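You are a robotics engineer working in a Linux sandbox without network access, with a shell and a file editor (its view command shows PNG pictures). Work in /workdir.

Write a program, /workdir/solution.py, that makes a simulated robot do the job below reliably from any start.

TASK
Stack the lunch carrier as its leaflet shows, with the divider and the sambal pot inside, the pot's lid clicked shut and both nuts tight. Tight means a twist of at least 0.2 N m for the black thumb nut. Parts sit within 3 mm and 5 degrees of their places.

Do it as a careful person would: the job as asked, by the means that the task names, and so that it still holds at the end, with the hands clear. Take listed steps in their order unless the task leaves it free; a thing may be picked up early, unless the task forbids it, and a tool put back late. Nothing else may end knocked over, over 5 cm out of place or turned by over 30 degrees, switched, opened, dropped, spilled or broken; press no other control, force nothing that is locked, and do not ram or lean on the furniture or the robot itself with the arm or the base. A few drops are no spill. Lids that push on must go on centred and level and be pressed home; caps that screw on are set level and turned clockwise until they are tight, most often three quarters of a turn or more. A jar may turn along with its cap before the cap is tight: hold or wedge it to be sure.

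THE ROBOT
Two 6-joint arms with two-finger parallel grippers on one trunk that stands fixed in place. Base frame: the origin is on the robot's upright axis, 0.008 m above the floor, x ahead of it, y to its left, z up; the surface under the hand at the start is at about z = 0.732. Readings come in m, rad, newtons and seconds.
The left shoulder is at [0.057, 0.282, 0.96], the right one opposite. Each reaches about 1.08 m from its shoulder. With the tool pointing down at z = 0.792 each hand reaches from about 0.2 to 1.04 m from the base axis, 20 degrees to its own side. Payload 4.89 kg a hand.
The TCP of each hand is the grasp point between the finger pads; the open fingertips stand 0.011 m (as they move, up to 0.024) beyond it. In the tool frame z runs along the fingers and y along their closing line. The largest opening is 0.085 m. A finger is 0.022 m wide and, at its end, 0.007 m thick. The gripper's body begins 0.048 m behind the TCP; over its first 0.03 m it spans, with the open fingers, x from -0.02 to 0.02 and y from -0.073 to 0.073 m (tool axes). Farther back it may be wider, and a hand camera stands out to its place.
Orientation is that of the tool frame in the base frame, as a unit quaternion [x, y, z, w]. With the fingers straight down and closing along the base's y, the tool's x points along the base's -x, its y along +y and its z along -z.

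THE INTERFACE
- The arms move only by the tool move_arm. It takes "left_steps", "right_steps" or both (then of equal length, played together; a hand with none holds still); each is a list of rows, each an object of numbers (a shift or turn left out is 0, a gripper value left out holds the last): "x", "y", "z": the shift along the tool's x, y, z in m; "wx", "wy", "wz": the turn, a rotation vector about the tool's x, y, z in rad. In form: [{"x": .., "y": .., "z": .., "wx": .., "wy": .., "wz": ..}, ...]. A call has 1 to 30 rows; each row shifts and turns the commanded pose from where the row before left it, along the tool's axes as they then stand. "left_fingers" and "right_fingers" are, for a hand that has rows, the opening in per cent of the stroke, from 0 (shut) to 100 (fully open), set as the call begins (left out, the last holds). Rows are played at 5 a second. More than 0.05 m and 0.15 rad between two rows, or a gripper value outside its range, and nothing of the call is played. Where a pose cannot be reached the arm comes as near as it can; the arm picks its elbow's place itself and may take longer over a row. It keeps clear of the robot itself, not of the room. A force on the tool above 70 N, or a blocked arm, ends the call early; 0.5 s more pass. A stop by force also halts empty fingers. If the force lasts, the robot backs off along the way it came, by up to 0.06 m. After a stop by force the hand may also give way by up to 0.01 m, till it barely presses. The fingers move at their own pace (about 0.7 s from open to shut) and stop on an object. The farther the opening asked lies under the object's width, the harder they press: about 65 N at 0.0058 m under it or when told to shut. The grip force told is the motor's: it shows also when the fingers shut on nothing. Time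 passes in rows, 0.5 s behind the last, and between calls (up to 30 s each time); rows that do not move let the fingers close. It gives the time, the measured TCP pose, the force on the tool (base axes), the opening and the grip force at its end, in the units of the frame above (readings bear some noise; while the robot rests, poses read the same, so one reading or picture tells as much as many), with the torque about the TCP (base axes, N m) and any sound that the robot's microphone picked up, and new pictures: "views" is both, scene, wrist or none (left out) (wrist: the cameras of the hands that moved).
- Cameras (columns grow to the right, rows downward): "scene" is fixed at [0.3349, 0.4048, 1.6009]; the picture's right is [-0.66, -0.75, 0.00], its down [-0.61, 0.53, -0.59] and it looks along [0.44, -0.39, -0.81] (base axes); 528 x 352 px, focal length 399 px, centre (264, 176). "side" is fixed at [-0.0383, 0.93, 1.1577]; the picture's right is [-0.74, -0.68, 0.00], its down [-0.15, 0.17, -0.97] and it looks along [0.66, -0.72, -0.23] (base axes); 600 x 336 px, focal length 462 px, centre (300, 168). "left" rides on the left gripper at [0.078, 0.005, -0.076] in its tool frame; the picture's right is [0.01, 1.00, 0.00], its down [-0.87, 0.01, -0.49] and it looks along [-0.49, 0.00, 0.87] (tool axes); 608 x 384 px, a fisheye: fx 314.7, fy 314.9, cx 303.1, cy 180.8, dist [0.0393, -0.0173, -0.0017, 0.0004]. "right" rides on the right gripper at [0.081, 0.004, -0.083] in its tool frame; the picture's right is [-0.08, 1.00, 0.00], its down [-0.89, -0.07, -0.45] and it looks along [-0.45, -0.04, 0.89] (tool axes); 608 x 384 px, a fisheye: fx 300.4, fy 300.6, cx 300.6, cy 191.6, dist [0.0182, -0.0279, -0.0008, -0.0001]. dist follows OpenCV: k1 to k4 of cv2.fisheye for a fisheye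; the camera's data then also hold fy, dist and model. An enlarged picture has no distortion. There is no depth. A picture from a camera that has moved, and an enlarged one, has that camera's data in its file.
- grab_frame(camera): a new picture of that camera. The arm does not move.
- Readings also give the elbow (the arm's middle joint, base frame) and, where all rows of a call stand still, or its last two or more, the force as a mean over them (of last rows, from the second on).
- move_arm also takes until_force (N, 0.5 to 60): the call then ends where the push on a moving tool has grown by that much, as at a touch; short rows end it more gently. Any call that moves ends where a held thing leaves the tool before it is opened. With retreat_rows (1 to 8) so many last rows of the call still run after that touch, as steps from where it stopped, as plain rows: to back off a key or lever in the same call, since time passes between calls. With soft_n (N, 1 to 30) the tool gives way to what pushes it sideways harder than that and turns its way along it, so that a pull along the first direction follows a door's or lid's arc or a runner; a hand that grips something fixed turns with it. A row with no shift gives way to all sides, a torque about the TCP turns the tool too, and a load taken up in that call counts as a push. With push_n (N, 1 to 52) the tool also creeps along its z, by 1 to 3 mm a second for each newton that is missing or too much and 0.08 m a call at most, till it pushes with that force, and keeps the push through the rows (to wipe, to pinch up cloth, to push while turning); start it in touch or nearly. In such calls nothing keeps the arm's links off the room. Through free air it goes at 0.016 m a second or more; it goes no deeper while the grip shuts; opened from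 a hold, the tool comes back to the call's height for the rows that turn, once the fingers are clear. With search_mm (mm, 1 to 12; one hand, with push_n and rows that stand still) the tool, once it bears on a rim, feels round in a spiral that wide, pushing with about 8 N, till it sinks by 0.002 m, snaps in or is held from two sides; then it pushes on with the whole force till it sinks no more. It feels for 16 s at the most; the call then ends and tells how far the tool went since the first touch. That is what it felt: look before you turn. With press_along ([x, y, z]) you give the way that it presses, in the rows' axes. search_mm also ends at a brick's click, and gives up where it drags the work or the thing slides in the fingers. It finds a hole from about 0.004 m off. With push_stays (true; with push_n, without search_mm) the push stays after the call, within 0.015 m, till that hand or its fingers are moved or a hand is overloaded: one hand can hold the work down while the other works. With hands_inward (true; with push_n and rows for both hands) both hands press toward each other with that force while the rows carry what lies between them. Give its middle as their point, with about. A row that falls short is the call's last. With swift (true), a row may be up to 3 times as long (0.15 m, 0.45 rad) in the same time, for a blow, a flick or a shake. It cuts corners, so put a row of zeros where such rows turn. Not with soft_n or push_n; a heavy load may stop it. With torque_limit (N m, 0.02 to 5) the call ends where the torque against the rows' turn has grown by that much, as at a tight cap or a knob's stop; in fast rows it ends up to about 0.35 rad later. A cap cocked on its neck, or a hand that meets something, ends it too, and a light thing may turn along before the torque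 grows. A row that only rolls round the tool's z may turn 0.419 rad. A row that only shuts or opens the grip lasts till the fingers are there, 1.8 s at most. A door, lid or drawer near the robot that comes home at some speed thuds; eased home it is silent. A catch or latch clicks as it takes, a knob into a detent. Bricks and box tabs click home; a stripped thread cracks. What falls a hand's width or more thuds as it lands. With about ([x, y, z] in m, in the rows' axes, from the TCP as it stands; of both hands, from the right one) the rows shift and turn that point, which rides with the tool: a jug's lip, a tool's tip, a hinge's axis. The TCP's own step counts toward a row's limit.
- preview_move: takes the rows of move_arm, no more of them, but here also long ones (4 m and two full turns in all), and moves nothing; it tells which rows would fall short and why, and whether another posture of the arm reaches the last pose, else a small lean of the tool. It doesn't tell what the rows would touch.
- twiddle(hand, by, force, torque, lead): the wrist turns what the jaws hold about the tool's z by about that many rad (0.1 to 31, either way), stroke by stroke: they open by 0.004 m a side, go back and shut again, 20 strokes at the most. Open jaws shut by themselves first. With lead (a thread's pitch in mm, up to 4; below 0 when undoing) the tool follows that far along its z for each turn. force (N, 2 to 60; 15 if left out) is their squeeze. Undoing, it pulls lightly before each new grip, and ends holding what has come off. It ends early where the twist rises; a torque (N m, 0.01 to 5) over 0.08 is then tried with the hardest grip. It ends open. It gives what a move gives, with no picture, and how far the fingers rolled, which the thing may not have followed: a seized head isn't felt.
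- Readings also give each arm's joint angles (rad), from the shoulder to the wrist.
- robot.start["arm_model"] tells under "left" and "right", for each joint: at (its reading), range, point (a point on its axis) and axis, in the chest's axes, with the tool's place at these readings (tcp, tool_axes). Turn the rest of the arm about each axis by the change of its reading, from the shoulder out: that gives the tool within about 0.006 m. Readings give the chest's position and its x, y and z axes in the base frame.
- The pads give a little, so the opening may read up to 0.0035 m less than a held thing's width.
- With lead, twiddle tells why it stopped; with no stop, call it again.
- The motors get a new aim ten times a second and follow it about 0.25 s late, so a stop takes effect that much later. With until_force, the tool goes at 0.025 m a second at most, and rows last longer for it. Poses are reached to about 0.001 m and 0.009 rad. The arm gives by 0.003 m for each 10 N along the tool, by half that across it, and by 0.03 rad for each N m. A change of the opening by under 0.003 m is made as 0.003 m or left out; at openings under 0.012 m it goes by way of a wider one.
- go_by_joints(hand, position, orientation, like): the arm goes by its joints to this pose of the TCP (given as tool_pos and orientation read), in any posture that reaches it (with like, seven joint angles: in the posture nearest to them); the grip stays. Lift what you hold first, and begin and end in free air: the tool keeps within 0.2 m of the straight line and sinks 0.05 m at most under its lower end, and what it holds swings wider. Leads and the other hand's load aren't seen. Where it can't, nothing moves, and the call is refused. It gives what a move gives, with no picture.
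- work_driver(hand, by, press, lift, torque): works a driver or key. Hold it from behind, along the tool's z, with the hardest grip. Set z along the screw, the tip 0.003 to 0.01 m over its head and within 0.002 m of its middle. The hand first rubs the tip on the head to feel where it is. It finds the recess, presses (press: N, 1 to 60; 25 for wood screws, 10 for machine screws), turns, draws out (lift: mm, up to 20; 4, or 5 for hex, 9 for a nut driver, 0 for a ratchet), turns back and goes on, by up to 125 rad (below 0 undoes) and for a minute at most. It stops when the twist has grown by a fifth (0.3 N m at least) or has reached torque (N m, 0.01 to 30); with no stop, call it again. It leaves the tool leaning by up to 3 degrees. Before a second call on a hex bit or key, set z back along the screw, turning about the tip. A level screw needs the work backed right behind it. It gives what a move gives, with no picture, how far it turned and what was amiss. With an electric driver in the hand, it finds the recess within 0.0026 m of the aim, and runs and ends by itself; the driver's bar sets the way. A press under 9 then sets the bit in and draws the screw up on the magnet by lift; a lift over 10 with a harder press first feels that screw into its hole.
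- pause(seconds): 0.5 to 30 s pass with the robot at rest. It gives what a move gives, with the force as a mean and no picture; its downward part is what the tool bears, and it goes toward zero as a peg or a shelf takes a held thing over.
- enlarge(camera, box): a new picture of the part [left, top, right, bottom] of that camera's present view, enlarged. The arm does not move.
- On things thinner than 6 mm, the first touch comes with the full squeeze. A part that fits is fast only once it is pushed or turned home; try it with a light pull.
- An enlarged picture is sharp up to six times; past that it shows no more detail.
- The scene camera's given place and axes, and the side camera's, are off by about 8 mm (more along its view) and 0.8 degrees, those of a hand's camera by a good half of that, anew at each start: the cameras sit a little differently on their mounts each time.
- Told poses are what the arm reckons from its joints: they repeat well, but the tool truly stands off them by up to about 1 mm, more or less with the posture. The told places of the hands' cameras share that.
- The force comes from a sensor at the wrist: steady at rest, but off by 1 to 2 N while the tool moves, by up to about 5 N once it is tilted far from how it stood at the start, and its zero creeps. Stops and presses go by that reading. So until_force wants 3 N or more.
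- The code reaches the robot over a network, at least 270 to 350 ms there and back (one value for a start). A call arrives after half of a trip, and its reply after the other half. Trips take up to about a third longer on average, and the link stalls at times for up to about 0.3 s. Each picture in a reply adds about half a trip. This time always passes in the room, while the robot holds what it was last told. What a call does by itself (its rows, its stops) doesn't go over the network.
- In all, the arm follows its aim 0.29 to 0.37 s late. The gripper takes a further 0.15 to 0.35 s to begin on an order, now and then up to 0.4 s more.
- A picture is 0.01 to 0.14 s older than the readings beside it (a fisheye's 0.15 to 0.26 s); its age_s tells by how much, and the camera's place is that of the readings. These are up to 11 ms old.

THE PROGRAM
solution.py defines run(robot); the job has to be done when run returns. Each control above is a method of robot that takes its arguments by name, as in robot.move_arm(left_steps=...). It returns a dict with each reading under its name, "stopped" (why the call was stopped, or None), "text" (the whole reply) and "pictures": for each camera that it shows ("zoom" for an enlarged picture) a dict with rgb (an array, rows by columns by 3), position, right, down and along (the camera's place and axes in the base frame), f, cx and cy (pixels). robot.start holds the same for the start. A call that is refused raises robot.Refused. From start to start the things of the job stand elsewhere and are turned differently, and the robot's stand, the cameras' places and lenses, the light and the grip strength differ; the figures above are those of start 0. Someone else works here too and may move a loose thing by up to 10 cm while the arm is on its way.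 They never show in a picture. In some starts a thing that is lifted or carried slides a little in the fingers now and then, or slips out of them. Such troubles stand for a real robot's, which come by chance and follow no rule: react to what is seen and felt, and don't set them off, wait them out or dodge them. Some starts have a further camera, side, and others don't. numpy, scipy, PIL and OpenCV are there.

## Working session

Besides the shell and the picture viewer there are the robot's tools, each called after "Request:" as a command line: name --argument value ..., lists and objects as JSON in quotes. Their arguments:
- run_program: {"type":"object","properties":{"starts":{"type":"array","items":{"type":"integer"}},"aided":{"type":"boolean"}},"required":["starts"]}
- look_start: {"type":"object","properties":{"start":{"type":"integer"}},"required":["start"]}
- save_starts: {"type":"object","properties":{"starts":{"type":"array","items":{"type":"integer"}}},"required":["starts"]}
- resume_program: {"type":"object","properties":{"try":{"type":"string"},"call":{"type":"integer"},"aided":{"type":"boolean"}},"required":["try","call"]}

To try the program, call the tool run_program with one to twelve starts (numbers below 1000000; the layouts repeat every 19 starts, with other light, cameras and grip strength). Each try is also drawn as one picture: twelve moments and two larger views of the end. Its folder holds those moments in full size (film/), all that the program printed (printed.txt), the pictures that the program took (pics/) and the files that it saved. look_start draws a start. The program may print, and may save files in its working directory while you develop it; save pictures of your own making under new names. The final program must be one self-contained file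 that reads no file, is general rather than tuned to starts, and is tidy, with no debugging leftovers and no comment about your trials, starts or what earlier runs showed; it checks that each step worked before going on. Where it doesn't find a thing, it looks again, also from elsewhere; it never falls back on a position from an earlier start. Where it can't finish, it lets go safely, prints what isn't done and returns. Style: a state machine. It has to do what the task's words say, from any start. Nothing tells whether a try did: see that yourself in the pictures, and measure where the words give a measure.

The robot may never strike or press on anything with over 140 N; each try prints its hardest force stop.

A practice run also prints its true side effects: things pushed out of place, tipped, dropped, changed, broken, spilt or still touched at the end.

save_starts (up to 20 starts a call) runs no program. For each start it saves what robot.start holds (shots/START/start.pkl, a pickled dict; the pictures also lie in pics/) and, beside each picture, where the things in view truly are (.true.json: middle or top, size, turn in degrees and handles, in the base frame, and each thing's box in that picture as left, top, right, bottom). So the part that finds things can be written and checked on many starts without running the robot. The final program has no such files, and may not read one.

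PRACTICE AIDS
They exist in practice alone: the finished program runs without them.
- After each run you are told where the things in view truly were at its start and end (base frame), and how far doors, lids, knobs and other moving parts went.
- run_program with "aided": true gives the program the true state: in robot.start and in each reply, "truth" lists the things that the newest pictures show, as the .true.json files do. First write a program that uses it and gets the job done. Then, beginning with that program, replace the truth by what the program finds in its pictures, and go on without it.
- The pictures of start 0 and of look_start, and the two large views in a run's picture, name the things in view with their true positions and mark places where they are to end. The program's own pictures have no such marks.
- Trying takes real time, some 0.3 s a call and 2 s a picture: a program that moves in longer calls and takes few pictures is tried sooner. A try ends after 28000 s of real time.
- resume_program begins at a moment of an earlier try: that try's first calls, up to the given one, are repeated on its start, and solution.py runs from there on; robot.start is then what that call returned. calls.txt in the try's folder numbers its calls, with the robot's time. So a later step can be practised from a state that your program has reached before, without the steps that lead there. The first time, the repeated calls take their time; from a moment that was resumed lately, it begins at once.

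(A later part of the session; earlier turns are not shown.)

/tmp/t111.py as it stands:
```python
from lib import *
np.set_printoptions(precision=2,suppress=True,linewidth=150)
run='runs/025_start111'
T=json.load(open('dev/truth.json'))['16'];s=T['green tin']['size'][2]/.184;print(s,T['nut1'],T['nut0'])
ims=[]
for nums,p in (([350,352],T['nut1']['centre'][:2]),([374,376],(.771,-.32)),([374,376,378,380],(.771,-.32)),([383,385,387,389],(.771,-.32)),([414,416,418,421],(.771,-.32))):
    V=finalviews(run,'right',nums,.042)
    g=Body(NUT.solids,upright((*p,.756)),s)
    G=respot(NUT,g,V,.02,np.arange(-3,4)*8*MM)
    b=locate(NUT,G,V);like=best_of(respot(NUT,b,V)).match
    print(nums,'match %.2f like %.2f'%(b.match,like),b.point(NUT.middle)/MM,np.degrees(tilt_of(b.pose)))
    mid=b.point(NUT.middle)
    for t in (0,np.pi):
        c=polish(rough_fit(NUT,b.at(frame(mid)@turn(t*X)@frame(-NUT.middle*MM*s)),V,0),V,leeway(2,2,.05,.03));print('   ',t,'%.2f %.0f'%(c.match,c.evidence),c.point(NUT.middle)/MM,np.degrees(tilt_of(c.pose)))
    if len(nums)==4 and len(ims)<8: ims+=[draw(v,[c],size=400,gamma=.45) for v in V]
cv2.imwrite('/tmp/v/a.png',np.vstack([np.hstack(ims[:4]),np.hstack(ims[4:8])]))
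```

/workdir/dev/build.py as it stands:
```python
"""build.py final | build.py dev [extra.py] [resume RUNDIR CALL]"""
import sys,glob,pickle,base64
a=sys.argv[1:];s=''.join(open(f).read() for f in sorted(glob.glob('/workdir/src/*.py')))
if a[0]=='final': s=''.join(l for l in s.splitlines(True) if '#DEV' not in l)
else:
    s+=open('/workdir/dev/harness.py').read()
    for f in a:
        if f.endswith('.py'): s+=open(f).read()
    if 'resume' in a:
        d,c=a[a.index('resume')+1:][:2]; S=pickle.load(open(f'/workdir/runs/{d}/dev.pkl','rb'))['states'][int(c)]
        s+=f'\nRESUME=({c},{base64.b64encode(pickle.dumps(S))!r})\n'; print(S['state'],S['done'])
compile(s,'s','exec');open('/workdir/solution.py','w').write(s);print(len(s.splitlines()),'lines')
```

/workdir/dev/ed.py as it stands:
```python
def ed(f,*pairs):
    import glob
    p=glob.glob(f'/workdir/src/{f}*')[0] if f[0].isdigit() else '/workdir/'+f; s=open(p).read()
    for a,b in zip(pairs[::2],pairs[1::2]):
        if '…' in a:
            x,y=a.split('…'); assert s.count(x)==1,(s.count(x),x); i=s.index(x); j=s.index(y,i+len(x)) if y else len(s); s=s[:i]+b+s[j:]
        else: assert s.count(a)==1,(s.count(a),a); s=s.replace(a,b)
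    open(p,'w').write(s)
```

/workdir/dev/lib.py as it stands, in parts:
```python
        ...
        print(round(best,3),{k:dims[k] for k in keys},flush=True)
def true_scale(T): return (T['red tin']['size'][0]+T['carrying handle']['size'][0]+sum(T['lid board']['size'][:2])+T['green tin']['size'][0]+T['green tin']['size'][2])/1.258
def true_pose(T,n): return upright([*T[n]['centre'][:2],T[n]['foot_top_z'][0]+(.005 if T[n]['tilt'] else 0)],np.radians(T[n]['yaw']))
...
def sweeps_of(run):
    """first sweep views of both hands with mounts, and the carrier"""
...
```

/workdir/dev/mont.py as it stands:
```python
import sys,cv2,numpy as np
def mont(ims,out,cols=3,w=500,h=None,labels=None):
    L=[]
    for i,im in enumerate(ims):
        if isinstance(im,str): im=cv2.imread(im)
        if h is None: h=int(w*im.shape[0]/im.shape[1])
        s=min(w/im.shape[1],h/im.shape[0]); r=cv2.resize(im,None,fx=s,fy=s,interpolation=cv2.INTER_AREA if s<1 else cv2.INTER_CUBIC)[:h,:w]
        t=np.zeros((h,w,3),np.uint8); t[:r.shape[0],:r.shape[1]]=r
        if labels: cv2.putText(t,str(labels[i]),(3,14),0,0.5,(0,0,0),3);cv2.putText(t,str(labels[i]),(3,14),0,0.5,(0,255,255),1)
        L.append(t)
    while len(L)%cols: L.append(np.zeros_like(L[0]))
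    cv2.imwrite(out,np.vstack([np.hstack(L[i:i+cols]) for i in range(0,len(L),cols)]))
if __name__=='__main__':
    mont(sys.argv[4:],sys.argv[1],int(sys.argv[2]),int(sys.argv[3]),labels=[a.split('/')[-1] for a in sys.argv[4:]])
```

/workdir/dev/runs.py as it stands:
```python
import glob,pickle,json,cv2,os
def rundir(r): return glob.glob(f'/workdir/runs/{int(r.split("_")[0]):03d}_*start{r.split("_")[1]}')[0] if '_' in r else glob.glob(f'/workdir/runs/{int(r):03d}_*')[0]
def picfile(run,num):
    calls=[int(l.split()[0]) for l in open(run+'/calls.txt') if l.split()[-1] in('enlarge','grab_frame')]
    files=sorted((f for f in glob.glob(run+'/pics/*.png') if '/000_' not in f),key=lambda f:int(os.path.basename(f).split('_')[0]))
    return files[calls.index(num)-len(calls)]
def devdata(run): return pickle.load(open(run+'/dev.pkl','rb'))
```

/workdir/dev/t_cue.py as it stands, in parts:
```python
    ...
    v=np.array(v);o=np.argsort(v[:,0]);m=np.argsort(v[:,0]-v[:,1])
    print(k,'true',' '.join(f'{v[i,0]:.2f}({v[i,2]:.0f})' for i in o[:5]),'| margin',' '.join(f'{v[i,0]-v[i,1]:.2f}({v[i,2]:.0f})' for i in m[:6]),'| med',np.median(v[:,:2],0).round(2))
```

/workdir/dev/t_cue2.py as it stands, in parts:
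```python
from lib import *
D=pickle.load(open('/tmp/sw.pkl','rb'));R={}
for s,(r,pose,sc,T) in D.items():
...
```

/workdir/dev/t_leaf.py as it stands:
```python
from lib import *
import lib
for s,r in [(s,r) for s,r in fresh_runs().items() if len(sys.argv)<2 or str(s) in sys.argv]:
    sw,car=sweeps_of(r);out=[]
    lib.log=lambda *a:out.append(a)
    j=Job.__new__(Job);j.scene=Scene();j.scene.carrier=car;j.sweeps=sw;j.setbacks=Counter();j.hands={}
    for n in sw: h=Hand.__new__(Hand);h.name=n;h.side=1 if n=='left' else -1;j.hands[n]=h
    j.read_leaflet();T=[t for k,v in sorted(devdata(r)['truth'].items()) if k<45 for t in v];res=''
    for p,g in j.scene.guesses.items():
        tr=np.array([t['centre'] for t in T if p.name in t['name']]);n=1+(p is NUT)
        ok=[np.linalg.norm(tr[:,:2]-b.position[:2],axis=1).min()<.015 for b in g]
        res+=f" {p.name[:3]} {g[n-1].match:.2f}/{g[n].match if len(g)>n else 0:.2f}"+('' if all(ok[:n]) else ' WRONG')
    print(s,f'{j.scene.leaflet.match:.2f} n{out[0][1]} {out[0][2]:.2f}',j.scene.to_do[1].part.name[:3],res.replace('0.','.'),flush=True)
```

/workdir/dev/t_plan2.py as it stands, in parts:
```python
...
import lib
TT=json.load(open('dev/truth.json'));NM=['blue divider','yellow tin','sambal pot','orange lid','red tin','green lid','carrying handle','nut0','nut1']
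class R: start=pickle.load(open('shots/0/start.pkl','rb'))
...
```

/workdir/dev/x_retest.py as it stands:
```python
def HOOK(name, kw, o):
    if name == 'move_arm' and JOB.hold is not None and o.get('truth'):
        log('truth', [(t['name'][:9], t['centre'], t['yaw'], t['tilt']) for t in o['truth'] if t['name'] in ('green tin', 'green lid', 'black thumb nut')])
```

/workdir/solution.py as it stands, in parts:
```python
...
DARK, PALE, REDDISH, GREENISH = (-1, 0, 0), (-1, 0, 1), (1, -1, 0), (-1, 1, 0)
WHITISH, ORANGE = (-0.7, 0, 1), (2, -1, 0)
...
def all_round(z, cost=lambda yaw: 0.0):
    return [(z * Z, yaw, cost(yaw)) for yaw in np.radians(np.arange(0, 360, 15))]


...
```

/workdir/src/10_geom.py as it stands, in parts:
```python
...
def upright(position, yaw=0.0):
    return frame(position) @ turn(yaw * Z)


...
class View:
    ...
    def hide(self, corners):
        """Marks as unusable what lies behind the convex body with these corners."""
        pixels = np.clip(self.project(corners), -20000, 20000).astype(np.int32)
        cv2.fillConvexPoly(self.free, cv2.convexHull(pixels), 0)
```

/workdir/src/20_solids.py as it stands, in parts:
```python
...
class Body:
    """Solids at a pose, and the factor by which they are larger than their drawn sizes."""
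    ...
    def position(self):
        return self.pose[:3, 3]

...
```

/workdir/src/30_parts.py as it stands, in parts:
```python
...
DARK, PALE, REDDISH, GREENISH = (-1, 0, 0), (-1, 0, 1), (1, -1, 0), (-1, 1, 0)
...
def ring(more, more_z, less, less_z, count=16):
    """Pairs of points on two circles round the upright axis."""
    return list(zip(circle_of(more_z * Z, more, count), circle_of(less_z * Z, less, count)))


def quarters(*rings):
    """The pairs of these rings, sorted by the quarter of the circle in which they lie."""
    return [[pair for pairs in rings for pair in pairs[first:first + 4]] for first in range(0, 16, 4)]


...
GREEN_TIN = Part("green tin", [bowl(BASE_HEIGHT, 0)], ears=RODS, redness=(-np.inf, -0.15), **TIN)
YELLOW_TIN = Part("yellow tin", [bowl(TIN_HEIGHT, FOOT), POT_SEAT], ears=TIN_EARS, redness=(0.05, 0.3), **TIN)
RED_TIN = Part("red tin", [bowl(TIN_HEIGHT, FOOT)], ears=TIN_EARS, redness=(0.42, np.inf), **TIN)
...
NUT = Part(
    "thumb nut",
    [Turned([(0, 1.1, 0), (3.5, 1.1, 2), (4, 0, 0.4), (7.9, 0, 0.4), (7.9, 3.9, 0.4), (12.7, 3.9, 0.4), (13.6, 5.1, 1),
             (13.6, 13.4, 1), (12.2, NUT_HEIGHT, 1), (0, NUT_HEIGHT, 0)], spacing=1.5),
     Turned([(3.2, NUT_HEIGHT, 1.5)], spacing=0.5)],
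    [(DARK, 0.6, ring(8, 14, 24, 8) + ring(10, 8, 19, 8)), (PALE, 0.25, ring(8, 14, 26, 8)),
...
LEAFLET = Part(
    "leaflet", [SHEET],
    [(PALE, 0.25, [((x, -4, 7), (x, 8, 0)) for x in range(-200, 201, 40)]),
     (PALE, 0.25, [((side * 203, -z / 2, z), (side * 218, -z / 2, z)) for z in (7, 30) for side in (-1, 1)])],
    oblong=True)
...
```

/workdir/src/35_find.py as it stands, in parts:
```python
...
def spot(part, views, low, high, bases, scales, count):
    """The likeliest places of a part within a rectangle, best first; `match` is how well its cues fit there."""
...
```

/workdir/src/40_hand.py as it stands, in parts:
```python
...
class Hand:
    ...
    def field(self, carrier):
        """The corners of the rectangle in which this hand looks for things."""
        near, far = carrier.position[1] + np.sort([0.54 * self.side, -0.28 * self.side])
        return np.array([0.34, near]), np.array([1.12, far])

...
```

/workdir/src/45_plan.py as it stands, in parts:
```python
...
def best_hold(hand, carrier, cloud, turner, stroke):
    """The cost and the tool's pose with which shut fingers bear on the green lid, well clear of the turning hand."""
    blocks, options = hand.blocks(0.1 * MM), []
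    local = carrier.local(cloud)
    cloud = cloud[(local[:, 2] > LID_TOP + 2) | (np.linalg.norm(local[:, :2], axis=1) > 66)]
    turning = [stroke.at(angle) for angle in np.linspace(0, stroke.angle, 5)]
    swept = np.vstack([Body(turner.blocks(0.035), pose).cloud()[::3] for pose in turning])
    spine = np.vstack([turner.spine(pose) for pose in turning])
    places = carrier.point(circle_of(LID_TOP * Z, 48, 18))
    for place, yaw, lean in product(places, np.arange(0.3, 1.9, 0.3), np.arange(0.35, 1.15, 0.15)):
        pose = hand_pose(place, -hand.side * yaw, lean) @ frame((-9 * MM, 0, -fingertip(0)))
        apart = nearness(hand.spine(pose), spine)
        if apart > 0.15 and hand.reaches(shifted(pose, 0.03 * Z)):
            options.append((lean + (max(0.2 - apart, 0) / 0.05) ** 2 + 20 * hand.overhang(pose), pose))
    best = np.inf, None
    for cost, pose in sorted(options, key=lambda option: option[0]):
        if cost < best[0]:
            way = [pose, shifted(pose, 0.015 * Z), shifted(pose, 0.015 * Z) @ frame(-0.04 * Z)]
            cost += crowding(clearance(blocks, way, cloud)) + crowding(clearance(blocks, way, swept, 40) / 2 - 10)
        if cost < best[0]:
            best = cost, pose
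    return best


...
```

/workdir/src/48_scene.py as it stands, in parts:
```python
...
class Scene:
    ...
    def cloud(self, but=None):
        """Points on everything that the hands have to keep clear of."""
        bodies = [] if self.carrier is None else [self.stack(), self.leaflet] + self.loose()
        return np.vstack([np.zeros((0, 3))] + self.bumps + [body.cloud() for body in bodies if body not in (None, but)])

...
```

```bash
cd /workdir && . dev/env; cat > dev/t_cue3.py <<'E'
from lib import *
D=pickle.load(open('/tmp/sw.pkl','rb'))
Q=quarters(ring(8,14,24,8),ring(10,8,19,8))
C=dict(A=NUT.cues,B=[(DARK,.6,p) for p in Q],C=[((-1.5,0,.5),.7,p) for p in Q],D=[((-2,0,1),.8,p) for p in Q])
R={k:[] for k in C};h=Hand.__new__(Hand);h.side=-1
for s,(r,pose,sc,T) in D.items():
    sw,car=sweeps_of(r);cs=[np.array(t['centre']) for t in T['black thumb nut']];z=pose[2,3]
    for v in sw['right']: v.hide(Body(LEAFLET.solids,upright((pose[0,3]+.18,pose[1,3],z)),1).cloud())
    big=[(np.array(t['centre'][:2]),.085) for n in('green tin','yellow tin','red tin','green lid') for t in T.get(n,[])]+[(np.array(t['centre'][:2]),.04) for n in('blue divider','carrying handle') for t in T[n]]
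    for k,cues in C.items():
        G=spot(replace(NUT,cues=cues),sw['right'],*h.field(car),[z,z+.01],[sc],12)
        t=min(max([g.match for g in G if np.linalg.norm(g.position[:2]-c[:2])<.012]+[0]) for c in cs)
        f=max(g.match*(.62 if any(np.linalg.norm(g.position[:2]-p)<d for p,d in big) else 1) for g in G if min(np.linalg.norm(g.position[:2]-c[:2]) for c in cs)>.03)
        R[k].append((t,f,s))
for k,v in R.items():
    v=np.array(v);o=np.argsort(v[:,0]);m=np.argsort(v[:,0]-v[:,1])
    print(k,'true',' '.join(f'{v[i,0]:.2f}({v[i,2]:.0f})' for i in o[:6]),'| margin',' '.join(f'{v[i,0]-v[i,1]:.2f}({v[i,2]:.0f})' for i in m[:7]),'| med',np.median(v[:,:2],0).round(2))
E
time python dev/t_cue3.py
```

```text
A true 0.00(147) 0.64(36) 0.64(87) 0.68(52) 0.72(143) 0.72(33) | margin -0.58(147) 0.03(148) 0.04(60) 0.05(87) 0.05(143) 0.08(77) 0.10(57) | med [0.83 0.63]
B true 0.51(52) 0.55(53) 0.58(47) 0.59(77) 0.59(142) 0.59(46) | margin -0.09(52) -0.02(148) 0.01(53) 0.02(142) 0.05(28) 0.10(77) 0.10(72) | med [0.81 0.53]
C true 0.64(53) 0.67(52) 0.68(47) 0.71(148) 0.73(77) 0.73(27) | margin 0.02(148) 0.03(52) 0.05(53) 0.16(142) 0.17(28) 0.17(61) 0.19(58) | med [0.88 0.58]
D true 0.71(53) 0.75(47) 0.77(33) 0.78(52) 0.78(148) 0.79(77) | margin 0.08(148) 0.11(53) 0.15(52) 0.17(58) 0.21(1) 0.22(33) 0.23(20) | med [0.91 0.59]
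real	1m55.238s
user	1m44.229s
sys	0m14.012s
```

```bash
cd /workdir && . dev/env; python - <<'E'
from ed import ed
ed('30','''    [(DARK, 0.6, ring(8, 14, 24, 8)…    holds=all_round(10.5)''','''    [(BLACKISH, 0.8, pairs) for pairs in quarters(ring(8, 14, 24, 8), ring(10, 8, 19, 8))],
''',
'WHITISH, ORANGE = (-0.7, 0, 1), (2, -1, 0)','WHITISH, BLACKISH, ORANGE = (-0.7, 0, 1), (-2, 0, 1), (2, -1, 0)',
'[(DARK, 0.6, ring(5, 13, 22, 13)), (PALE, 0.25, ring(5, 13, 26, 13))]','[(BLACKISH, 0.8, pairs) for pairs in quarters(ring(5, 13, 22, 13), ring(5, 13, 26, 13))]')
E
python /tmp/t111.py | grep match | tail -3; python dev/t_leaf.py 147 148 53 | cut -c1-150; python dev/build.py dev && python dev/fake.py 8 | tail -1 | cut -c100-; python dev/build.py final; python dev/unused.py | grep -v 'top '; awk 'length>120' solution.py; grep -c DEV solution.py; python -c "import solution"; mkdir -p keep/src_027; cp src/* keep/src_027/; cp solution.py keep/final_027.py
```

```text
[374, 376, 378, 380] match 0.73 like 0.95 [ 770.52 -318.83  763.68] 180.0
[383, 385, 387, 389] match 0.75 like 0.95 [ 770.67 -318.96  763.42] 179.99999914622634
[414, 416, 418, 421] match 0.74 like 0.95 [ 770.64 -318.84  763.59] 180.0
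53 0.73 n35 0.68 yel  red .65/.00 yel .74/.00 div .68/.00 ora .95/.65 sam .71/.29 gre .87/.00 thu .71/.40 han .73/.00
147 0.80 n35 0.56 yel  red .72/.00 yel .65/.00 div .79/.27 ora .71/.40 sam .64/.00 gre .81/.41 thu .83/.37 han .45/.37
148 0.70 n35 0.84 yel  red .53/.21 yel .70/.00 div .74/.00 ora .95/.72 sam .77/.00 gre .91/.00 thu .78/.38 han .79/.37
2363 lines
P CHECK REACH_NUT STEADY RUN_DOWN TIGHTEN LET_UP CHECK FINISH 164
2256 lines
own_edges {'eye'}
attrs set()
0
```

Request:
run_program --starts '[147,151,152,153,154,155,156,157,158,159,160,161]'

```text
start 147: the program ran to its end; ended at 1231 s after 528 calls; force stops 0; side effects: none; picture: runs/027_start147/film.png
truly, at the start (base frame, m): green tin middle [0.611, 0.052, 0.824], turned -78.0 degrees; blue divider middle [0.742, -0.351, 0.765], turned 108.0 degrees; yellow tin middle [0.528, 0.276, 0.773], turned -30.0 degrees; sambal pot middle [0.504, -0.024, 0.75], turned 107.0 degrees; red tin middle [0.681, 0.305, 0.773], turned -98.0 degrees; green lid middle [0.773, -0.201, 0.757], turned -143.0 degrees; carrying handle middle [0.648, -0.197, 0.771], turned 102.0 degrees; orange lid middle [0.577, -0.179, 0.75], turned 29.0 degrees; black thumb nut middle [0.625, -0.312, 0.752], turned -82.0 degrees; black thumb nut middle [0.486, -0.266, 0.742], turned -45.0 degrees; tin board middle [0.6, 0.306, 0.74], turned -81.0 degrees; lid board middle [0.687, -0.256, 0.746], turned -90.0 degrees; checked tea towel middle [0.625, 0.582, 0.757], its own corners [[0.596, 0.653, 0.736], [0.711, 0.649, 0.736], [0.628, 0.521, 0.736], [0.489, 0.553, 0.736]], 21% lying open
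truly, at the end (base frame, m): green tin middle [0.613, 0.05, 0.824], turned -81.0 degrees; blue divider middle [0.613, 0.05, 0.759], turned 99.0 degrees; yellow tin middle [0.613, 0.051, 0.811], turned -81.0 degrees; sambal pot middle [0.612, 0.05, 0.806], turned 146.0 degrees; red tin middle [0.614, 0.051, 0.861], turned 99.0 degrees; green lid middle [0.614, 0.05, 0.896], turned -81.0 degrees; carrying handle middle [0.613, 0.051, 0.919], turned 98.0 degrees; orange lid middle [0.612, 0.05, 0.82], turned -2.0 degrees; black thumb nut middle [0.624, -0.021, 0.903], turned -149.0 degrees; black thumb nut middle [0.602, 0.122, 0.904], turned 117.0 degrees; checked tea towel middle [0.625, 0.582, 0.757], its own corners [[0.596, 0.653, 0.736], [0.711, 0.649, 0.736], [0.628, 0.521, 0.736], [0.489, 0.553, 0.736]], 21% lying open; tin board middle [0.6, 0.306, 0.74], turned -81.0 degrees; lid board middle [0.687, -0.256, 0.746], turned -90.0 degrees

start 151: the program ran to its end; ended at 1378 s after 591 calls; force stops 0; side effects: none; picture: runs/027_start151/film.png
truly, at the start (base frame, m): green tin middle [0.813, 0.059, 0.837], turned -163.0 degrees; blue divider middle [0.922, -0.31, 0.773], turned 105.0 degrees; yellow tin middle [0.776, 0.327, 0.781], turned 154.0 degrees; sambal pot middle [0.604, 0.066, 0.756], turned -15.0 degrees; red tin middle [0.569, 0.29, 0.781], turned 62.0 degrees; green lid middle [0.907, -0.178, 0.764], turned 64.0 degrees; carrying handle middle [0.703, -0.167, 0.78], turned -169.0 degrees; orange lid middle [0.71, -0.257, 0.756], turned -44.0 degrees; black thumb nut middle [0.646, -0.348, 0.747], turned -35.0 degrees; black thumb nut middle [0.792, -0.357, 0.758], turned -143.0 degrees; lid board middle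 [0.834, -0.236, 0.752], turned -73.0 degrees; tin board middle [0.706, 0.279, 0.745], turned -72.0 degrees
truly, at the end (base frame, m): green tin middle [0.784, 0.059, 0.837], turned -165.0 degrees; blue divider middle [0.784, 0.059, 0.766], turned 15.0 degrees; yellow tin middle [0.785, 0.06, 0.823], turned -165.0 degrees; sambal pot middle [0.785, 0.06, 0.817], turned -19.0 degrees; red tin middle [0.785, 0.06, 0.878], turned 15.0 degrees; green lid middle [0.784, 0.059, 0.917], turned 15.0 degrees; carrying handle middle [0.784, 0.059, 0.942], turned -165.0 degrees; orange lid middle [0.785, 0.06, 0.833], turned -59.0 degrees; black thumb nut middle [0.708, 0.038, 0.924], turned 85.0 degrees; black thumb nut middle [0.861, 0.08, 0.925], turned 175.0 degrees; checked tea towel middle [0.687, 0.579, 0.762], its own corners [[0.652, 0.647, 0.74], [0.767, 0.653, 0.74], [0.695, 0.519, 0.74], [0.554, 0.539, 0.74]], 21% lying open; tin board middle [0.706, 0.279, 0.745], turned -72.0 degrees
align: the handle has slid in the fingers
pick: the thumb nut has been moved

start 152: the program ran to its end; ended at 1980 s after 632 calls; force stops 0; side effects: none; picture: runs/027_start152/film.png
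truly, at the start (base frame, m): green tin middle [0.782, 0.053, 0.82], turned -163.0 degrees; blue divider middle [0.999, -0.291, 0.762], turned 117.0 degrees; yellow tin middle [0.63, 0.248, 0.77], turned -141.0 degrees; sambal pot middle [0.684, -0.034, 0.747], turned -163.0 degrees; red tin middle [0.842, 0.27, 0.77], turned -117.0 degrees; green lid middle [0.959, -0.171, 0.754], turned -59.0 degrees; carrying handle middle [0.862, -0.191, 0.768], turned 123.0 degrees; orange lid middle [0.812, -0.226, 0.747], turned 141.0 degrees; black thumb nut middle [0.86, -0.267, 0.749], turned -28.0 degrees; black thumb nut middle [0.73, -0.378, 0.739], turned 11.0 degrees; tin board middle [0.777, 0.281, 0.737], turned -93.0 degrees
truly, at the end (base frame, m): green tin middle [0.783, 0.053, 0.82], turned -162.0 degrees; blue divider middle [0.783, 0.051, 0.756], turned -162.0 degrees; yellow tin middle [0.782, 0.053, 0.808], turned -162.0 degrees; sambal pot middle [0.781, 0.052, 0.803], turned 175.0 degrees; red tin middle [0.783, 0.053, 0.858], turned -162.0 degrees; green lid middle [0.783, 0.052, 0.893], turned -162.0 degrees; carrying handle middle [0.758, -0.104, 0.752], turned -146.0 degrees; orange lid middle [0.781, 0.052, 0.817], turned 129.0 degrees; black thumb nut middle [0.808, -0.258, 0.749], turned -18.0 degrees; black thumb nut middle [0.73, -0.378, 0.739], turned 11.0 degrees; checked tea towel middle [0.736, 0.608, 0.754], its own corners [[0.698, 0.675, 0.733], [0.813, 0.685, 0.733], [0.746, 0.548, 0.733], [0.605, 0.562, 0.733]], 21% lying open
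align: the green lid has slid in the fingers
carry: the right arm was stopped in row 6 (right hand): the held thing left the tool; the commanded pose is now the measured one
pick: there is no room to take the handle
pick: there is no room to take the handle
pick: there is no room to take the handle
find_part: the handle isn't where it was seen
find_part: the handle isn't where it was seen
find_part: the handle isn't where it was seen
find_part: the handle isn't where it was seen
find_part: the handle isn't where it was seen
find_part: the handle isn't where it was seen
find_part: the handle isn't where it was seen
find_part: the handle isn't where it was seen
find_part: the handle isn't where it was seen
not done: fit the handle, fit the thumb nut, fit the thumb nut, start the thumb nut, tighten the thumb nut, tighten the thumb nut

start 153: the program ran to its end; ended at 1397 s after 586 calls; force stops 0; side effects: none; picture: runs/027_start153/film.png
truly, at the start (base frame, m): green tin middle [0.626, 0.101, 0.836], turned -99.0 degrees; blue divider middle [0.77, -0.272, 0.778], turned 100.0 degrees; yellow tin middle [0.498, 0.371, 0.785], turned -137.0 degrees; sambal pot middle [0.479, -0.011, 0.762], turned -71.0 degrees; red tin middle [0.679, 0.423, 0.785], turned -80.0 degrees; green lid middle [0.743, -0.104, 0.769], turned -50.0 degrees; carrying handle middle [0.613, -0.126, 0.784], turned -75.0 degrees; orange lid middle [0.638, -0.283, 0.763], turned 79.0 degrees; black thumb nut middle [0.463, -0.266, 0.754], turned 102.0 degrees; black thumb nut middle [0.462, -0.21, 0.754], turned 103.0 degrees; tin board middle [0.603, 0.386, 0.752], turned -79.0 degrees; lid board middle [0.669, -0.167, 0.759], turned -75.0 degrees
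truly, at the end (base frame, m): green tin middle [0.626, 0.1, 0.836], turned -103.0 degrees; blue divider middle [0.625, 0.1, 0.772], turned 77.0 degrees; yellow tin middle [0.625, 0.099, 0.824], turned -103.0 degrees; sambal pot middle [0.624, 0.099, 0.818], turned -33.0 degrees; red tin middle [0.626, 0.1, 0.874], turned 77.0 degrees; green lid middle [0.625, 0.1, 0.909], turned -103.0 degrees; carrying handle middle [0.626, 0.1, 0.932], turned 76.0 degrees; orange lid middle [0.624, 0.099, 0.832], turned 105.0 degrees; black thumb nut middle [0.609, 0.029, 0.916], turned 168.0 degrees; black thumb nut middle [0.642, 0.171, 0.916], turned 50.0 degrees; tin board middle [0.603, 0.386, 0.752], turned -79.0 degrees; checked tea towel middle [0.604, 0.671, 0.77], its own corners [[0.576, 0.742, 0.748], [0.691, 0.737, 0.748], [0.606, 0.61, 0.748], [0.468, 0.644, 0.748]], 21% lying open; lid board middle [0.669, -0.167, 0.759], turned -75.0 degrees

start 154: the program ran to its end; ended at 1365 s after 530 calls; force stops 0; side effects: none; picture: runs/027_start154/film.png
truly, at the start (base frame, m): green tin middle [0.771, 0.032, 0.843], turned -107.0 degrees; blue divider middle [0.846, -0.4, 0.78], turned 90.0 degrees; yellow tin middle [0.679, 0.278, 0.786], turned 109.0 degrees; sambal pot middle [0.658, 0.013, 0.763], turned -82.0 degrees; red tin middle [0.839, 0.277, 0.786], turned -29.0 degrees; green lid middle [0.845, -0.233, 0.771], turned 75.0 degrees; carrying handle middle [0.741, -0.328, 0.786], turned 96.0 degrees; orange lid middle [0.646, -0.243, 0.763], turned -174.0 degrees; black thumb nut middle [0.583, -0.349, 0.755], turned 27.0 degrees; black thumb nut middle [0.631, -0.361, 0.765], turned 129.0 degrees; lid board middle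 [0.761, -0.297, 0.759], turned -89.0 degrees; tin board middle [0.767, 0.259, 0.751], turned -84.0 degrees
truly, at the end (base frame, m): green tin middle [0.77, 0.031, 0.843], turned -111.0 degrees; blue divider middle [0.77, 0.032, 0.773], turned 69.0 degrees; yellow tin middle [0.77, 0.031, 0.829], turned 69.0 degrees; sambal pot middle [0.769, 0.031, 0.823], turned -94.0 degrees; red tin middle [0.771, 0.032, 0.883], turned 70.0 degrees; green lid middle [0.771, 0.031, 0.921], turned 69.0 degrees; carrying handle middle [0.771, 0.031, 0.946], turned -111.0 degrees; orange lid middle [0.769, 0.031, 0.838], turned -159.0 degrees; black thumb nut middle [0.798, 0.104, 0.928], turned -128.0 degrees; black thumb nut middle [0.743, -0.042, 0.928], turned 117.0 degrees; lid board middle [0.761, -0.297, 0.759], turned -89.0 degrees

start 155: the program ran to its end; ended at 1401 s after 599 calls; force stops 0; side effects: none; picture: runs/027_start155/film.png
truly, at the start (base frame, m): green tin middle [0.695, 0.03, 0.827], turned -61.0 degrees; blue divider middle [0.771, -0.344, 0.766], turned 98.0 degrees; yellow tin middle [0.671, 0.296, 0.773], turned -136.0 degrees; sambal pot middle [0.503, -0.09, 0.75], turned -52.0 degrees; red tin middle [0.507, 0.231, 0.773], turned 83.0 degrees; green lid middle [0.761, -0.237, 0.758], turned -127.0 degrees; carrying handle middle [0.632, -0.205, 0.773], turned 87.0 degrees; orange lid middle [0.563, -0.207, 0.751], turned 69.0 degrees; black thumb nut middle [0.518, -0.327, 0.742], turned -86.0 degrees; black thumb nut middle [0.587, -0.263, 0.752], turned 94.0 degrees; lid board middle [0.687, -0.242, 0.747], turned -82.0 degrees; tin board middle [0.583, 0.273, 0.739], turned -70.0 degrees; checked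 tea towel middle [0.619, 0.585, 0.757], its own corners [[0.59, 0.656, 0.736], [0.706, 0.651, 0.736], [0.621, 0.524, 0.736], [0.483, 0.557, 0.736]], 21% lying open
truly, at the end (base frame, m): green tin middle [0.697, 0.03, 0.827], turned -64.0 degrees; blue divider middle [0.696, 0.029, 0.76], turned 116.0 degrees; yellow tin middle [0.697, 0.029, 0.814], turned 117.0 degrees; sambal pot middle [0.697, 0.029, 0.808], turned -55.0 degrees; red tin middle [0.697, 0.031, 0.866], turned -63.0 degrees; green lid middle [0.697, 0.031, 0.902], turned -64.0 degrees; carrying handle middle [0.698, 0.03, 0.926], turned -64.0 degrees; orange lid middle [0.697, 0.029, 0.823], turned 75.0 degrees; black thumb nut middle [0.73, -0.037, 0.909], turned 107.0 degrees; black thumb nut middle [0.663, 0.097, 0.91], turned 122.0 degrees; checked tea towel middle [0.619, 0.585, 0.757], its own corners [[0.59, 0.656, 0.736], [0.706, 0.651, 0.736], [0.621, 0.524, 0.736], [0.483, 0.557, 0.736]], 21% lying open; tin board middle [0.583, 0.273, 0.739], turned -70.0 degrees; lid board middle [0.687, -0.242, 0.747], turned -82.0 degrees
pick: the fingers missed the thumb nut
find_part: the thumb nut isn't where it was seen

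start 156: the program ran to its end; ended at 1243 s after 537 calls; force stops 0; side effects: none; picture: runs/027_start156/film.png
truly, at the start (base frame, m): green tin middle [0.775, 0.032, 0.829], turned 13.0 degrees; blue divider middle [0.889, -0.357, 0.767], turned 99.0 degrees; yellow tin middle [0.56, 0.288, 0.774], turned -7.0 degrees; sambal pot middle [0.566, -0.065, 0.75], turned -66.0 degrees; red tin middle [0.752, 0.255, 0.774], turned 174.0 degrees; green lid middle [0.833, -0.18, 0.758], turned 54.0 degrees; carrying handle middle [0.738, -0.23, 0.773], turned 118.0 degrees; orange lid middle [0.671, -0.255, 0.751], turned -24.0 degrees; black thumb nut middle [0.576, -0.29, 0.742], turned -55.0 degrees; black thumb nut middle [0.669, -0.39, 0.752], turned -112.0 degrees; tin board middle [0.684, 0.26, 0.739], turned -82.0 degrees; lid board middle [0.774, -0.257, 0.747], turned -73.0 degrees; checked tea towel middle [0.642, 0.572, 0.757], its own corners [[0.607, 0.641, 0.735], [0.723, 0.647, 0.735], [0.65, 0.512, 0.735], [0.509, 0.533, 0.735]], 21% lying open
truly, at the end (base frame, m): green tin middle [0.779, 0.034, 0.829], turned 10.0 degrees; blue divider middle [0.779, 0.034, 0.76], turned 10.0 degrees; yellow tin middle [0.779, 0.034, 0.815], turned 9.0 degrees; sambal pot middle [0.779, 0.035, 0.81], turned -77.0 degrees; red tin middle [0.779, 0.034, 0.869], turned -171.0 degrees; green lid middle [0.78, 0.034, 0.906], turned 10.0 degrees; carrying handle middle [0.778, 0.033, 0.931], turned -171.0 degrees; orange lid middle [0.779, 0.035, 0.825], turned -34.0 degrees; black thumb nut middle [0.855, 0.047, 0.914], turned 12.0 degrees; black thumb nut middle [0.703, 0.021, 0.913], turned 109.0 degrees; checked tea towel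 middle [0.642, 0.572, 0.757], its own corners [[0.607, 0.641, 0.735], [0.723, 0.647, 0.735], [0.65, 0.512, 0.735], [0.509, 0.533, 0.735]], 21% lying open; tin board middle [0.684, 0.26, 0.739], turned -82.0 degrees

start 157: the program ran to its end; ended at 2233 s after 826 calls; force stops 0; side effects: tin nut0 on the floor; picture: runs/027_start157/film.png
truly, at the start (base frame, m): green tin middle [0.742, 0.056, 0.828], turned 87.0 degrees; blue divider middle [0.873, -0.358, 0.764], turned 98.0 degrees; yellow tin middle [0.606, 0.253, 0.772], turned 45.0 degrees; sambal pot middle [0.63, -0.107, 0.753], turned 95.0 degrees; red tin middle [0.824, 0.31, 0.772], turned -15.0 degrees; green lid middle [0.838, -0.164, 0.755], turned 145.0 degrees; carrying handle middle [0.716, -0.218, 0.771], turned 105.0 degrees; orange lid middle [0.671, -0.236, 0.747], turned 2.0 degrees; black thumb nut middle [0.6, -0.341, 0.738], turned -86.0 degrees; black thumb nut middle [0.735, -0.339, 0.749], turned -174.0 degrees; tin board middle [0.739, 0.282, 0.736], turned -84.0 degrees; lid board middle [0.778, -0.241, 0.743], turned -77.0 degrees; checked tea towel middle [0.732, 0.587, 0.753], its own corners [[0.704, 0.658, 0.731], [0.819, 0.654, 0.731], [0.735, 0.526, 0.731], [0.597, 0.558, 0.731]], 21% lying open
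truly, at the end (base frame, m): green tin middle [0.741, 0.056, 0.828], turned 88.0 degrees; blue divider middle [0.741, 0.056, 0.757], turned 88.0 degrees; yellow tin middle [0.741, 0.055, 0.814], turned 88.0 degrees; sambal pot middle [0.741, 0.056, 0.808], turned 179.0 degrees; red tin middle [0.741, 0.055, 0.869], turned 88.0 degrees; green lid middle [0.742, 0.056, 0.907], turned 88.0 degrees; carrying handle middle [0.741, 0.056, 0.932], turned -92.0 degrees; orange lid middle [0.741, 0.056, 0.824], turned 8.0 degrees; black thumb nut middle [0.826, -0.056, -0.002], turned 34.0 degrees; black thumb nut middle [0.738, -0.024, 0.923], turned -115.0 degrees; checked tea towel middle [0.732, 0.587, 0.753], its own corners [[0.704, 0.658, 0.731], [0.819, 0.654, 0.731], [0.735, 0.526, 0.731], [0.597, 0.558, 0.731]], 21% lying open
align: the red tin has slid in the fingers
carry: the right arm was stopped in row 11 (right hand): the held thing left the tool; the commanded pose is now the measured one
find_part: the thumb nut isn't where it was seen
find_part: the thumb nut isn't where it was seen
find_part: the thumb nut isn't where it was seen
find_part: the thumb nut isn't where it was seen
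find_part: the thumb nut isn't where it was seen
find_part: the thumb nut isn't where it was seen
find_part: the thumb nut isn't where it was seen
find_part: the thumb nut isn't where it was seen
find_part: the thumb nut isn't where it was seen
find_part: the thumb nut isn't where it was seen
find_part: the thumb nut isn't where it was seen
find_part: the thumb nut isn't where it was seen
not done: fit the thumb nut, start the thumb nut, tighten the thumb nut, tighten the thumb nut

start 158: the program ran to its end; ended at 1392 s after 586 calls; force stops 0; side effects: none; picture: runs/027_start158/film.png
truly, at the start (base frame, m): green tin middle [0.784, -0.062, 0.843], turned 167.0 degrees; blue divider middle [0.712, -0.476, 0.782], turned 69.0 degrees; yellow tin middle [0.657, 0.189, 0.79], turned -71.0 degrees; sambal pot middle [0.606, -0.127, 0.765], turned 60.0 degrees; red tin middle [0.865, 0.164, 0.79], turned -87.0 degrees; green lid middle [0.75, -0.32, 0.773], turned 12.0 degrees; carrying handle middle [0.65, -0.279, 0.788], turned 61.0 degrees; orange lid middle [0.564, -0.267, 0.766], turned 67.0 degrees; black thumb nut middle [0.55, -0.315, 0.768], turned -165.0 degrees; black thumb nut middle [0.53, -0.419, 0.768], turned -153.0 degrees; tin board middle [0.796, 0.164, 0.755], turned -101.0 degrees; lid board middle [0.682, -0.342, 0.762], turned -103.0 degrees; checked tea towel middle [0.881, 0.468, 0.772], its own corners [[0.874, 0.544, 0.751], [0.983, 0.507, 0.751], [0.866, 0.409, 0.751], [0.743, 0.48, 0.751]], 21% lying open
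truly, at the end (base frame, m): green tin middle [0.789, -0.062, 0.843], turned 165.0 degrees; blue divider middle [0.789, -0.061, 0.776], turned 165.0 degrees; yellow tin middle [0.789, -0.063, 0.83], turned -15.0 degrees; sambal pot middle [0.789, -0.063, 0.824], turned 66.0 degrees; red tin middle [0.789, -0.062, 0.883], turned 166.0 degrees; green lid middle [0.79, -0.061, 0.92], turned 165.0 degrees; carrying handle middle [0.79, -0.061, 0.944], turned -15.0 degrees; orange lid middle [0.789, -0.063, 0.839], turned 53.0 degrees; black thumb nut middle [0.715, -0.042, 0.927], turned -56.0 degrees; black thumb nut middle [0.863, -0.082, 0.927], turned 139.0 degrees; lid board middle [0.682, -0.342, 0.762], turned -103.0 degrees
align: the yellow tin has slid in the fingers
carry: the right arm was stopped in row 9 (right hand): the held thing left the tool; the commanded pose is now the measured one
lift: the thumb nut has to be righted

start 159: the program ran to its end; ended at 1278 s after 529 calls; force stops 0; side effects: none; picture: runs/027_start159/film.png
truly, at the start (base frame, m): green tin middle [0.668, 0.025, 0.833], turned -98.0 degrees; blue divider middle [0.813, -0.324, 0.768], turned -79.0 degrees; yellow tin middle [0.735, 0.327, 0.775], turned 153.0 degrees; sambal pot middle [0.57, -0.048, 0.751], turned -127.0 degrees; red tin middle [0.548, 0.253, 0.775], turned -31.0 degrees; green lid middle [0.785, -0.18, 0.759], turned 93.0 degrees; carrying handle middle [0.558, -0.177, 0.772], turned 40.0 degrees; orange lid middle [0.709, -0.315, 0.752], turned 179.0 degrees; black thumb nut middle [0.592, -0.29, 0.753], turned -149.0 degrees; black thumb nut middle [0.512, -0.321, 0.743], turned -36.0 degrees; lid board middle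 [0.716, -0.222, 0.747], turned -78.0 degrees; tin board middle [0.678, 0.276, 0.739], turned -71.0 degrees
truly, at the end (base frame, m): green tin middle [0.669, 0.024, 0.833], turned -100.0 degrees; blue divider middle [0.668, 0.024, 0.762], turned -100.0 degrees; yellow tin middle [0.669, 0.024, 0.819], turned -100.0 degrees; sambal pot middle [0.669, 0.024, 0.813], turned -137.0 degrees; red tin middle [0.669, 0.024, 0.874], turned 80.0 degrees; green lid middle [0.669, 0.024, 0.913], turned 80.0 degrees; carrying handle middle [0.67, 0.023, 0.938], turned 80.0 degrees; orange lid middle [0.669, 0.024, 0.829], turned -161.0 degrees; black thumb nut middle [0.655, -0.055, 0.92], turned -62.0 degrees; black thumb nut middle [0.683, 0.103, 0.921], turned -123.0 degrees; checked tea towel middle [0.703, 0.586, 0.757], its own corners [[0.679, 0.659, 0.736], [0.794, 0.647, 0.736], [0.702, 0.525, 0.736], [0.566, 0.566, 0.736]], 21% lying open; tin board middle [0.678, 0.276, 0.739], turned -71.0 degrees; lid board middle [0.716, -0.222, 0.747], turned -78.0 degrees

start 160: the program ran to its end; ended at 1208 s after 532 calls; force stops 0; side effects: none; picture: runs/027_start160/film.png
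truly, at the start (base frame, m): green tin middle [0.727, 0.029, 0.832], turned 25.0 degrees; blue divider middle [0.813, -0.262, 0.775], turned 95.0 degrees; yellow tin middle [0.706, 0.33, 0.783], turned 172.0 degrees; sambal pot middle [0.578, 0.06, 0.759], turned 151.0 degrees; red tin middle [0.509, 0.284, 0.783], turned 134.0 degrees; green lid middle [0.805, -0.166, 0.766], turned 13.0 degrees; carrying handle middle [0.669, -0.167, 0.781], turned 102.0 degrees; orange lid middle [0.621, -0.237, 0.76], turned 49.0 degrees; black thumb nut middle [0.68, -0.273, 0.761], turned -13.0 degrees; black thumb nut middle [0.599, -0.29, 0.752], turned -6.0 degrees; tin board middle [0.628, 0.297, 0.75], turned -82.0 degrees; lid board middle [0.739, -0.199, 0.756], turned -74.0 degrees; checked tea towel middle [0.63, 0.603, 0.767], its own corners [[0.597, 0.672, 0.746], [0.713, 0.674, 0.746], [0.636, 0.542, 0.746], [0.496, 0.567, 0.746]], 21% lying open
truly, at the end (base frame, m): green tin middle [0.729, 0.028, 0.832], turned 22.0 degrees; blue divider middle [0.728, 0.028, 0.769], turned 22.0 degrees; yellow tin middle [0.728, 0.029, 0.82], turned -158.0 degrees; sambal pot middle [0.728, 0.028, 0.814], turned 132.0 degrees; red tin middle [0.728, 0.029, 0.869], turned -158.0 degrees; green lid middle [0.729, 0.029, 0.903], turned 22.0 degrees; carrying handle middle [0.728, 0.028, 0.926], turned -159.0 degrees; orange lid middle [0.728, 0.028, 0.828], turned 31.0 degrees; black thumb nut middle [0.663, 0.002, 0.91], turned 76.0 degrees; black thumb nut middle [0.795, 0.055, 0.91], turned -63.0 degrees; checked tea towel middle [0.63, 0.603, 0.767], its own corners [[0.597, 0.672, 0.746], [0.713, 0.674, 0.746], [0.636, 0.542, 0.746], [0.496, 0.567, 0.746]], 21%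 lying open; tin board middle [0.628, 0.297, 0.75], turned -82.0 degrees; lid board middle [0.739, -0.199, 0.756], turned -74.0 degrees

start 161: the program ran to its end; ended at 1336 s after 538 calls; force stops 0; side effects: none; picture: runs/027_start161/film.png
truly, at the start (base frame, m): green tin middle [0.73, 0.043, 0.835], turned -173.0 degrees; blue divider middle [0.828, -0.292, 0.771], turned 92.0 degrees; yellow tin middle [0.763, 0.371, 0.778], turned 98.0 degrees; sambal pot middle [0.534, 0.145, 0.754], turned -87.0 degrees; red tin middle [0.555, 0.342, 0.778], turned -168.0 degrees; green lid middle [0.777, -0.161, 0.762], turned 1.0 degrees; carrying handle middle [0.656, -0.176, 0.778], turned -72.0 degrees; orange lid middle [0.579, -0.237, 0.754], turned 36.0 degrees; black thumb nut middle [0.556, -0.335, 0.745], turned 25.0 degrees; black thumb nut middle [0.523, -0.281, 0.745], turned 112.0 degrees; lid board middle [0.71, -0.22, 0.75], turned -72.0 degrees; tin board middle [0.681, 0.372, 0.742], turned -76.0 degrees
truly, at the end (base frame, m): green tin middle [0.732, 0.045, 0.835], turned -177.0 degrees; blue divider middle [0.732, 0.045, 0.764], turned 3.0 degrees; yellow tin middle [0.732, 0.046, 0.821], turned -177.0 degrees; sambal pot middle [0.733, 0.045, 0.815], turned -114.0 degrees; red tin middle [0.732, 0.044, 0.876], turned -177.0 degrees; green lid middle [0.733, 0.045, 0.914], turned 2.0 degrees; carrying handle middle [0.732, 0.044, 0.94], turned 2.0 degrees; orange lid middle [0.733, 0.045, 0.831], turned 16.0 degrees; black thumb nut middle [0.653, 0.041, 0.922], turned 179.0 degrees; black thumb nut middle [0.812, 0.048, 0.922], turned 108.0 degrees; tin board middle [0.681, 0.372, 0.742], turned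 -76.0 degrees; checked tea towel middle [0.683, 0.619, 0.76], its own corners [[0.656, 0.691, 0.738], [0.771, 0.683, 0.738], [0.684, 0.558, 0.738], [0.546, 0.595, 0.738]], 21% lying open; lid board middle [0.71, -0.22, 0.75], turned -72.0 degrees
```

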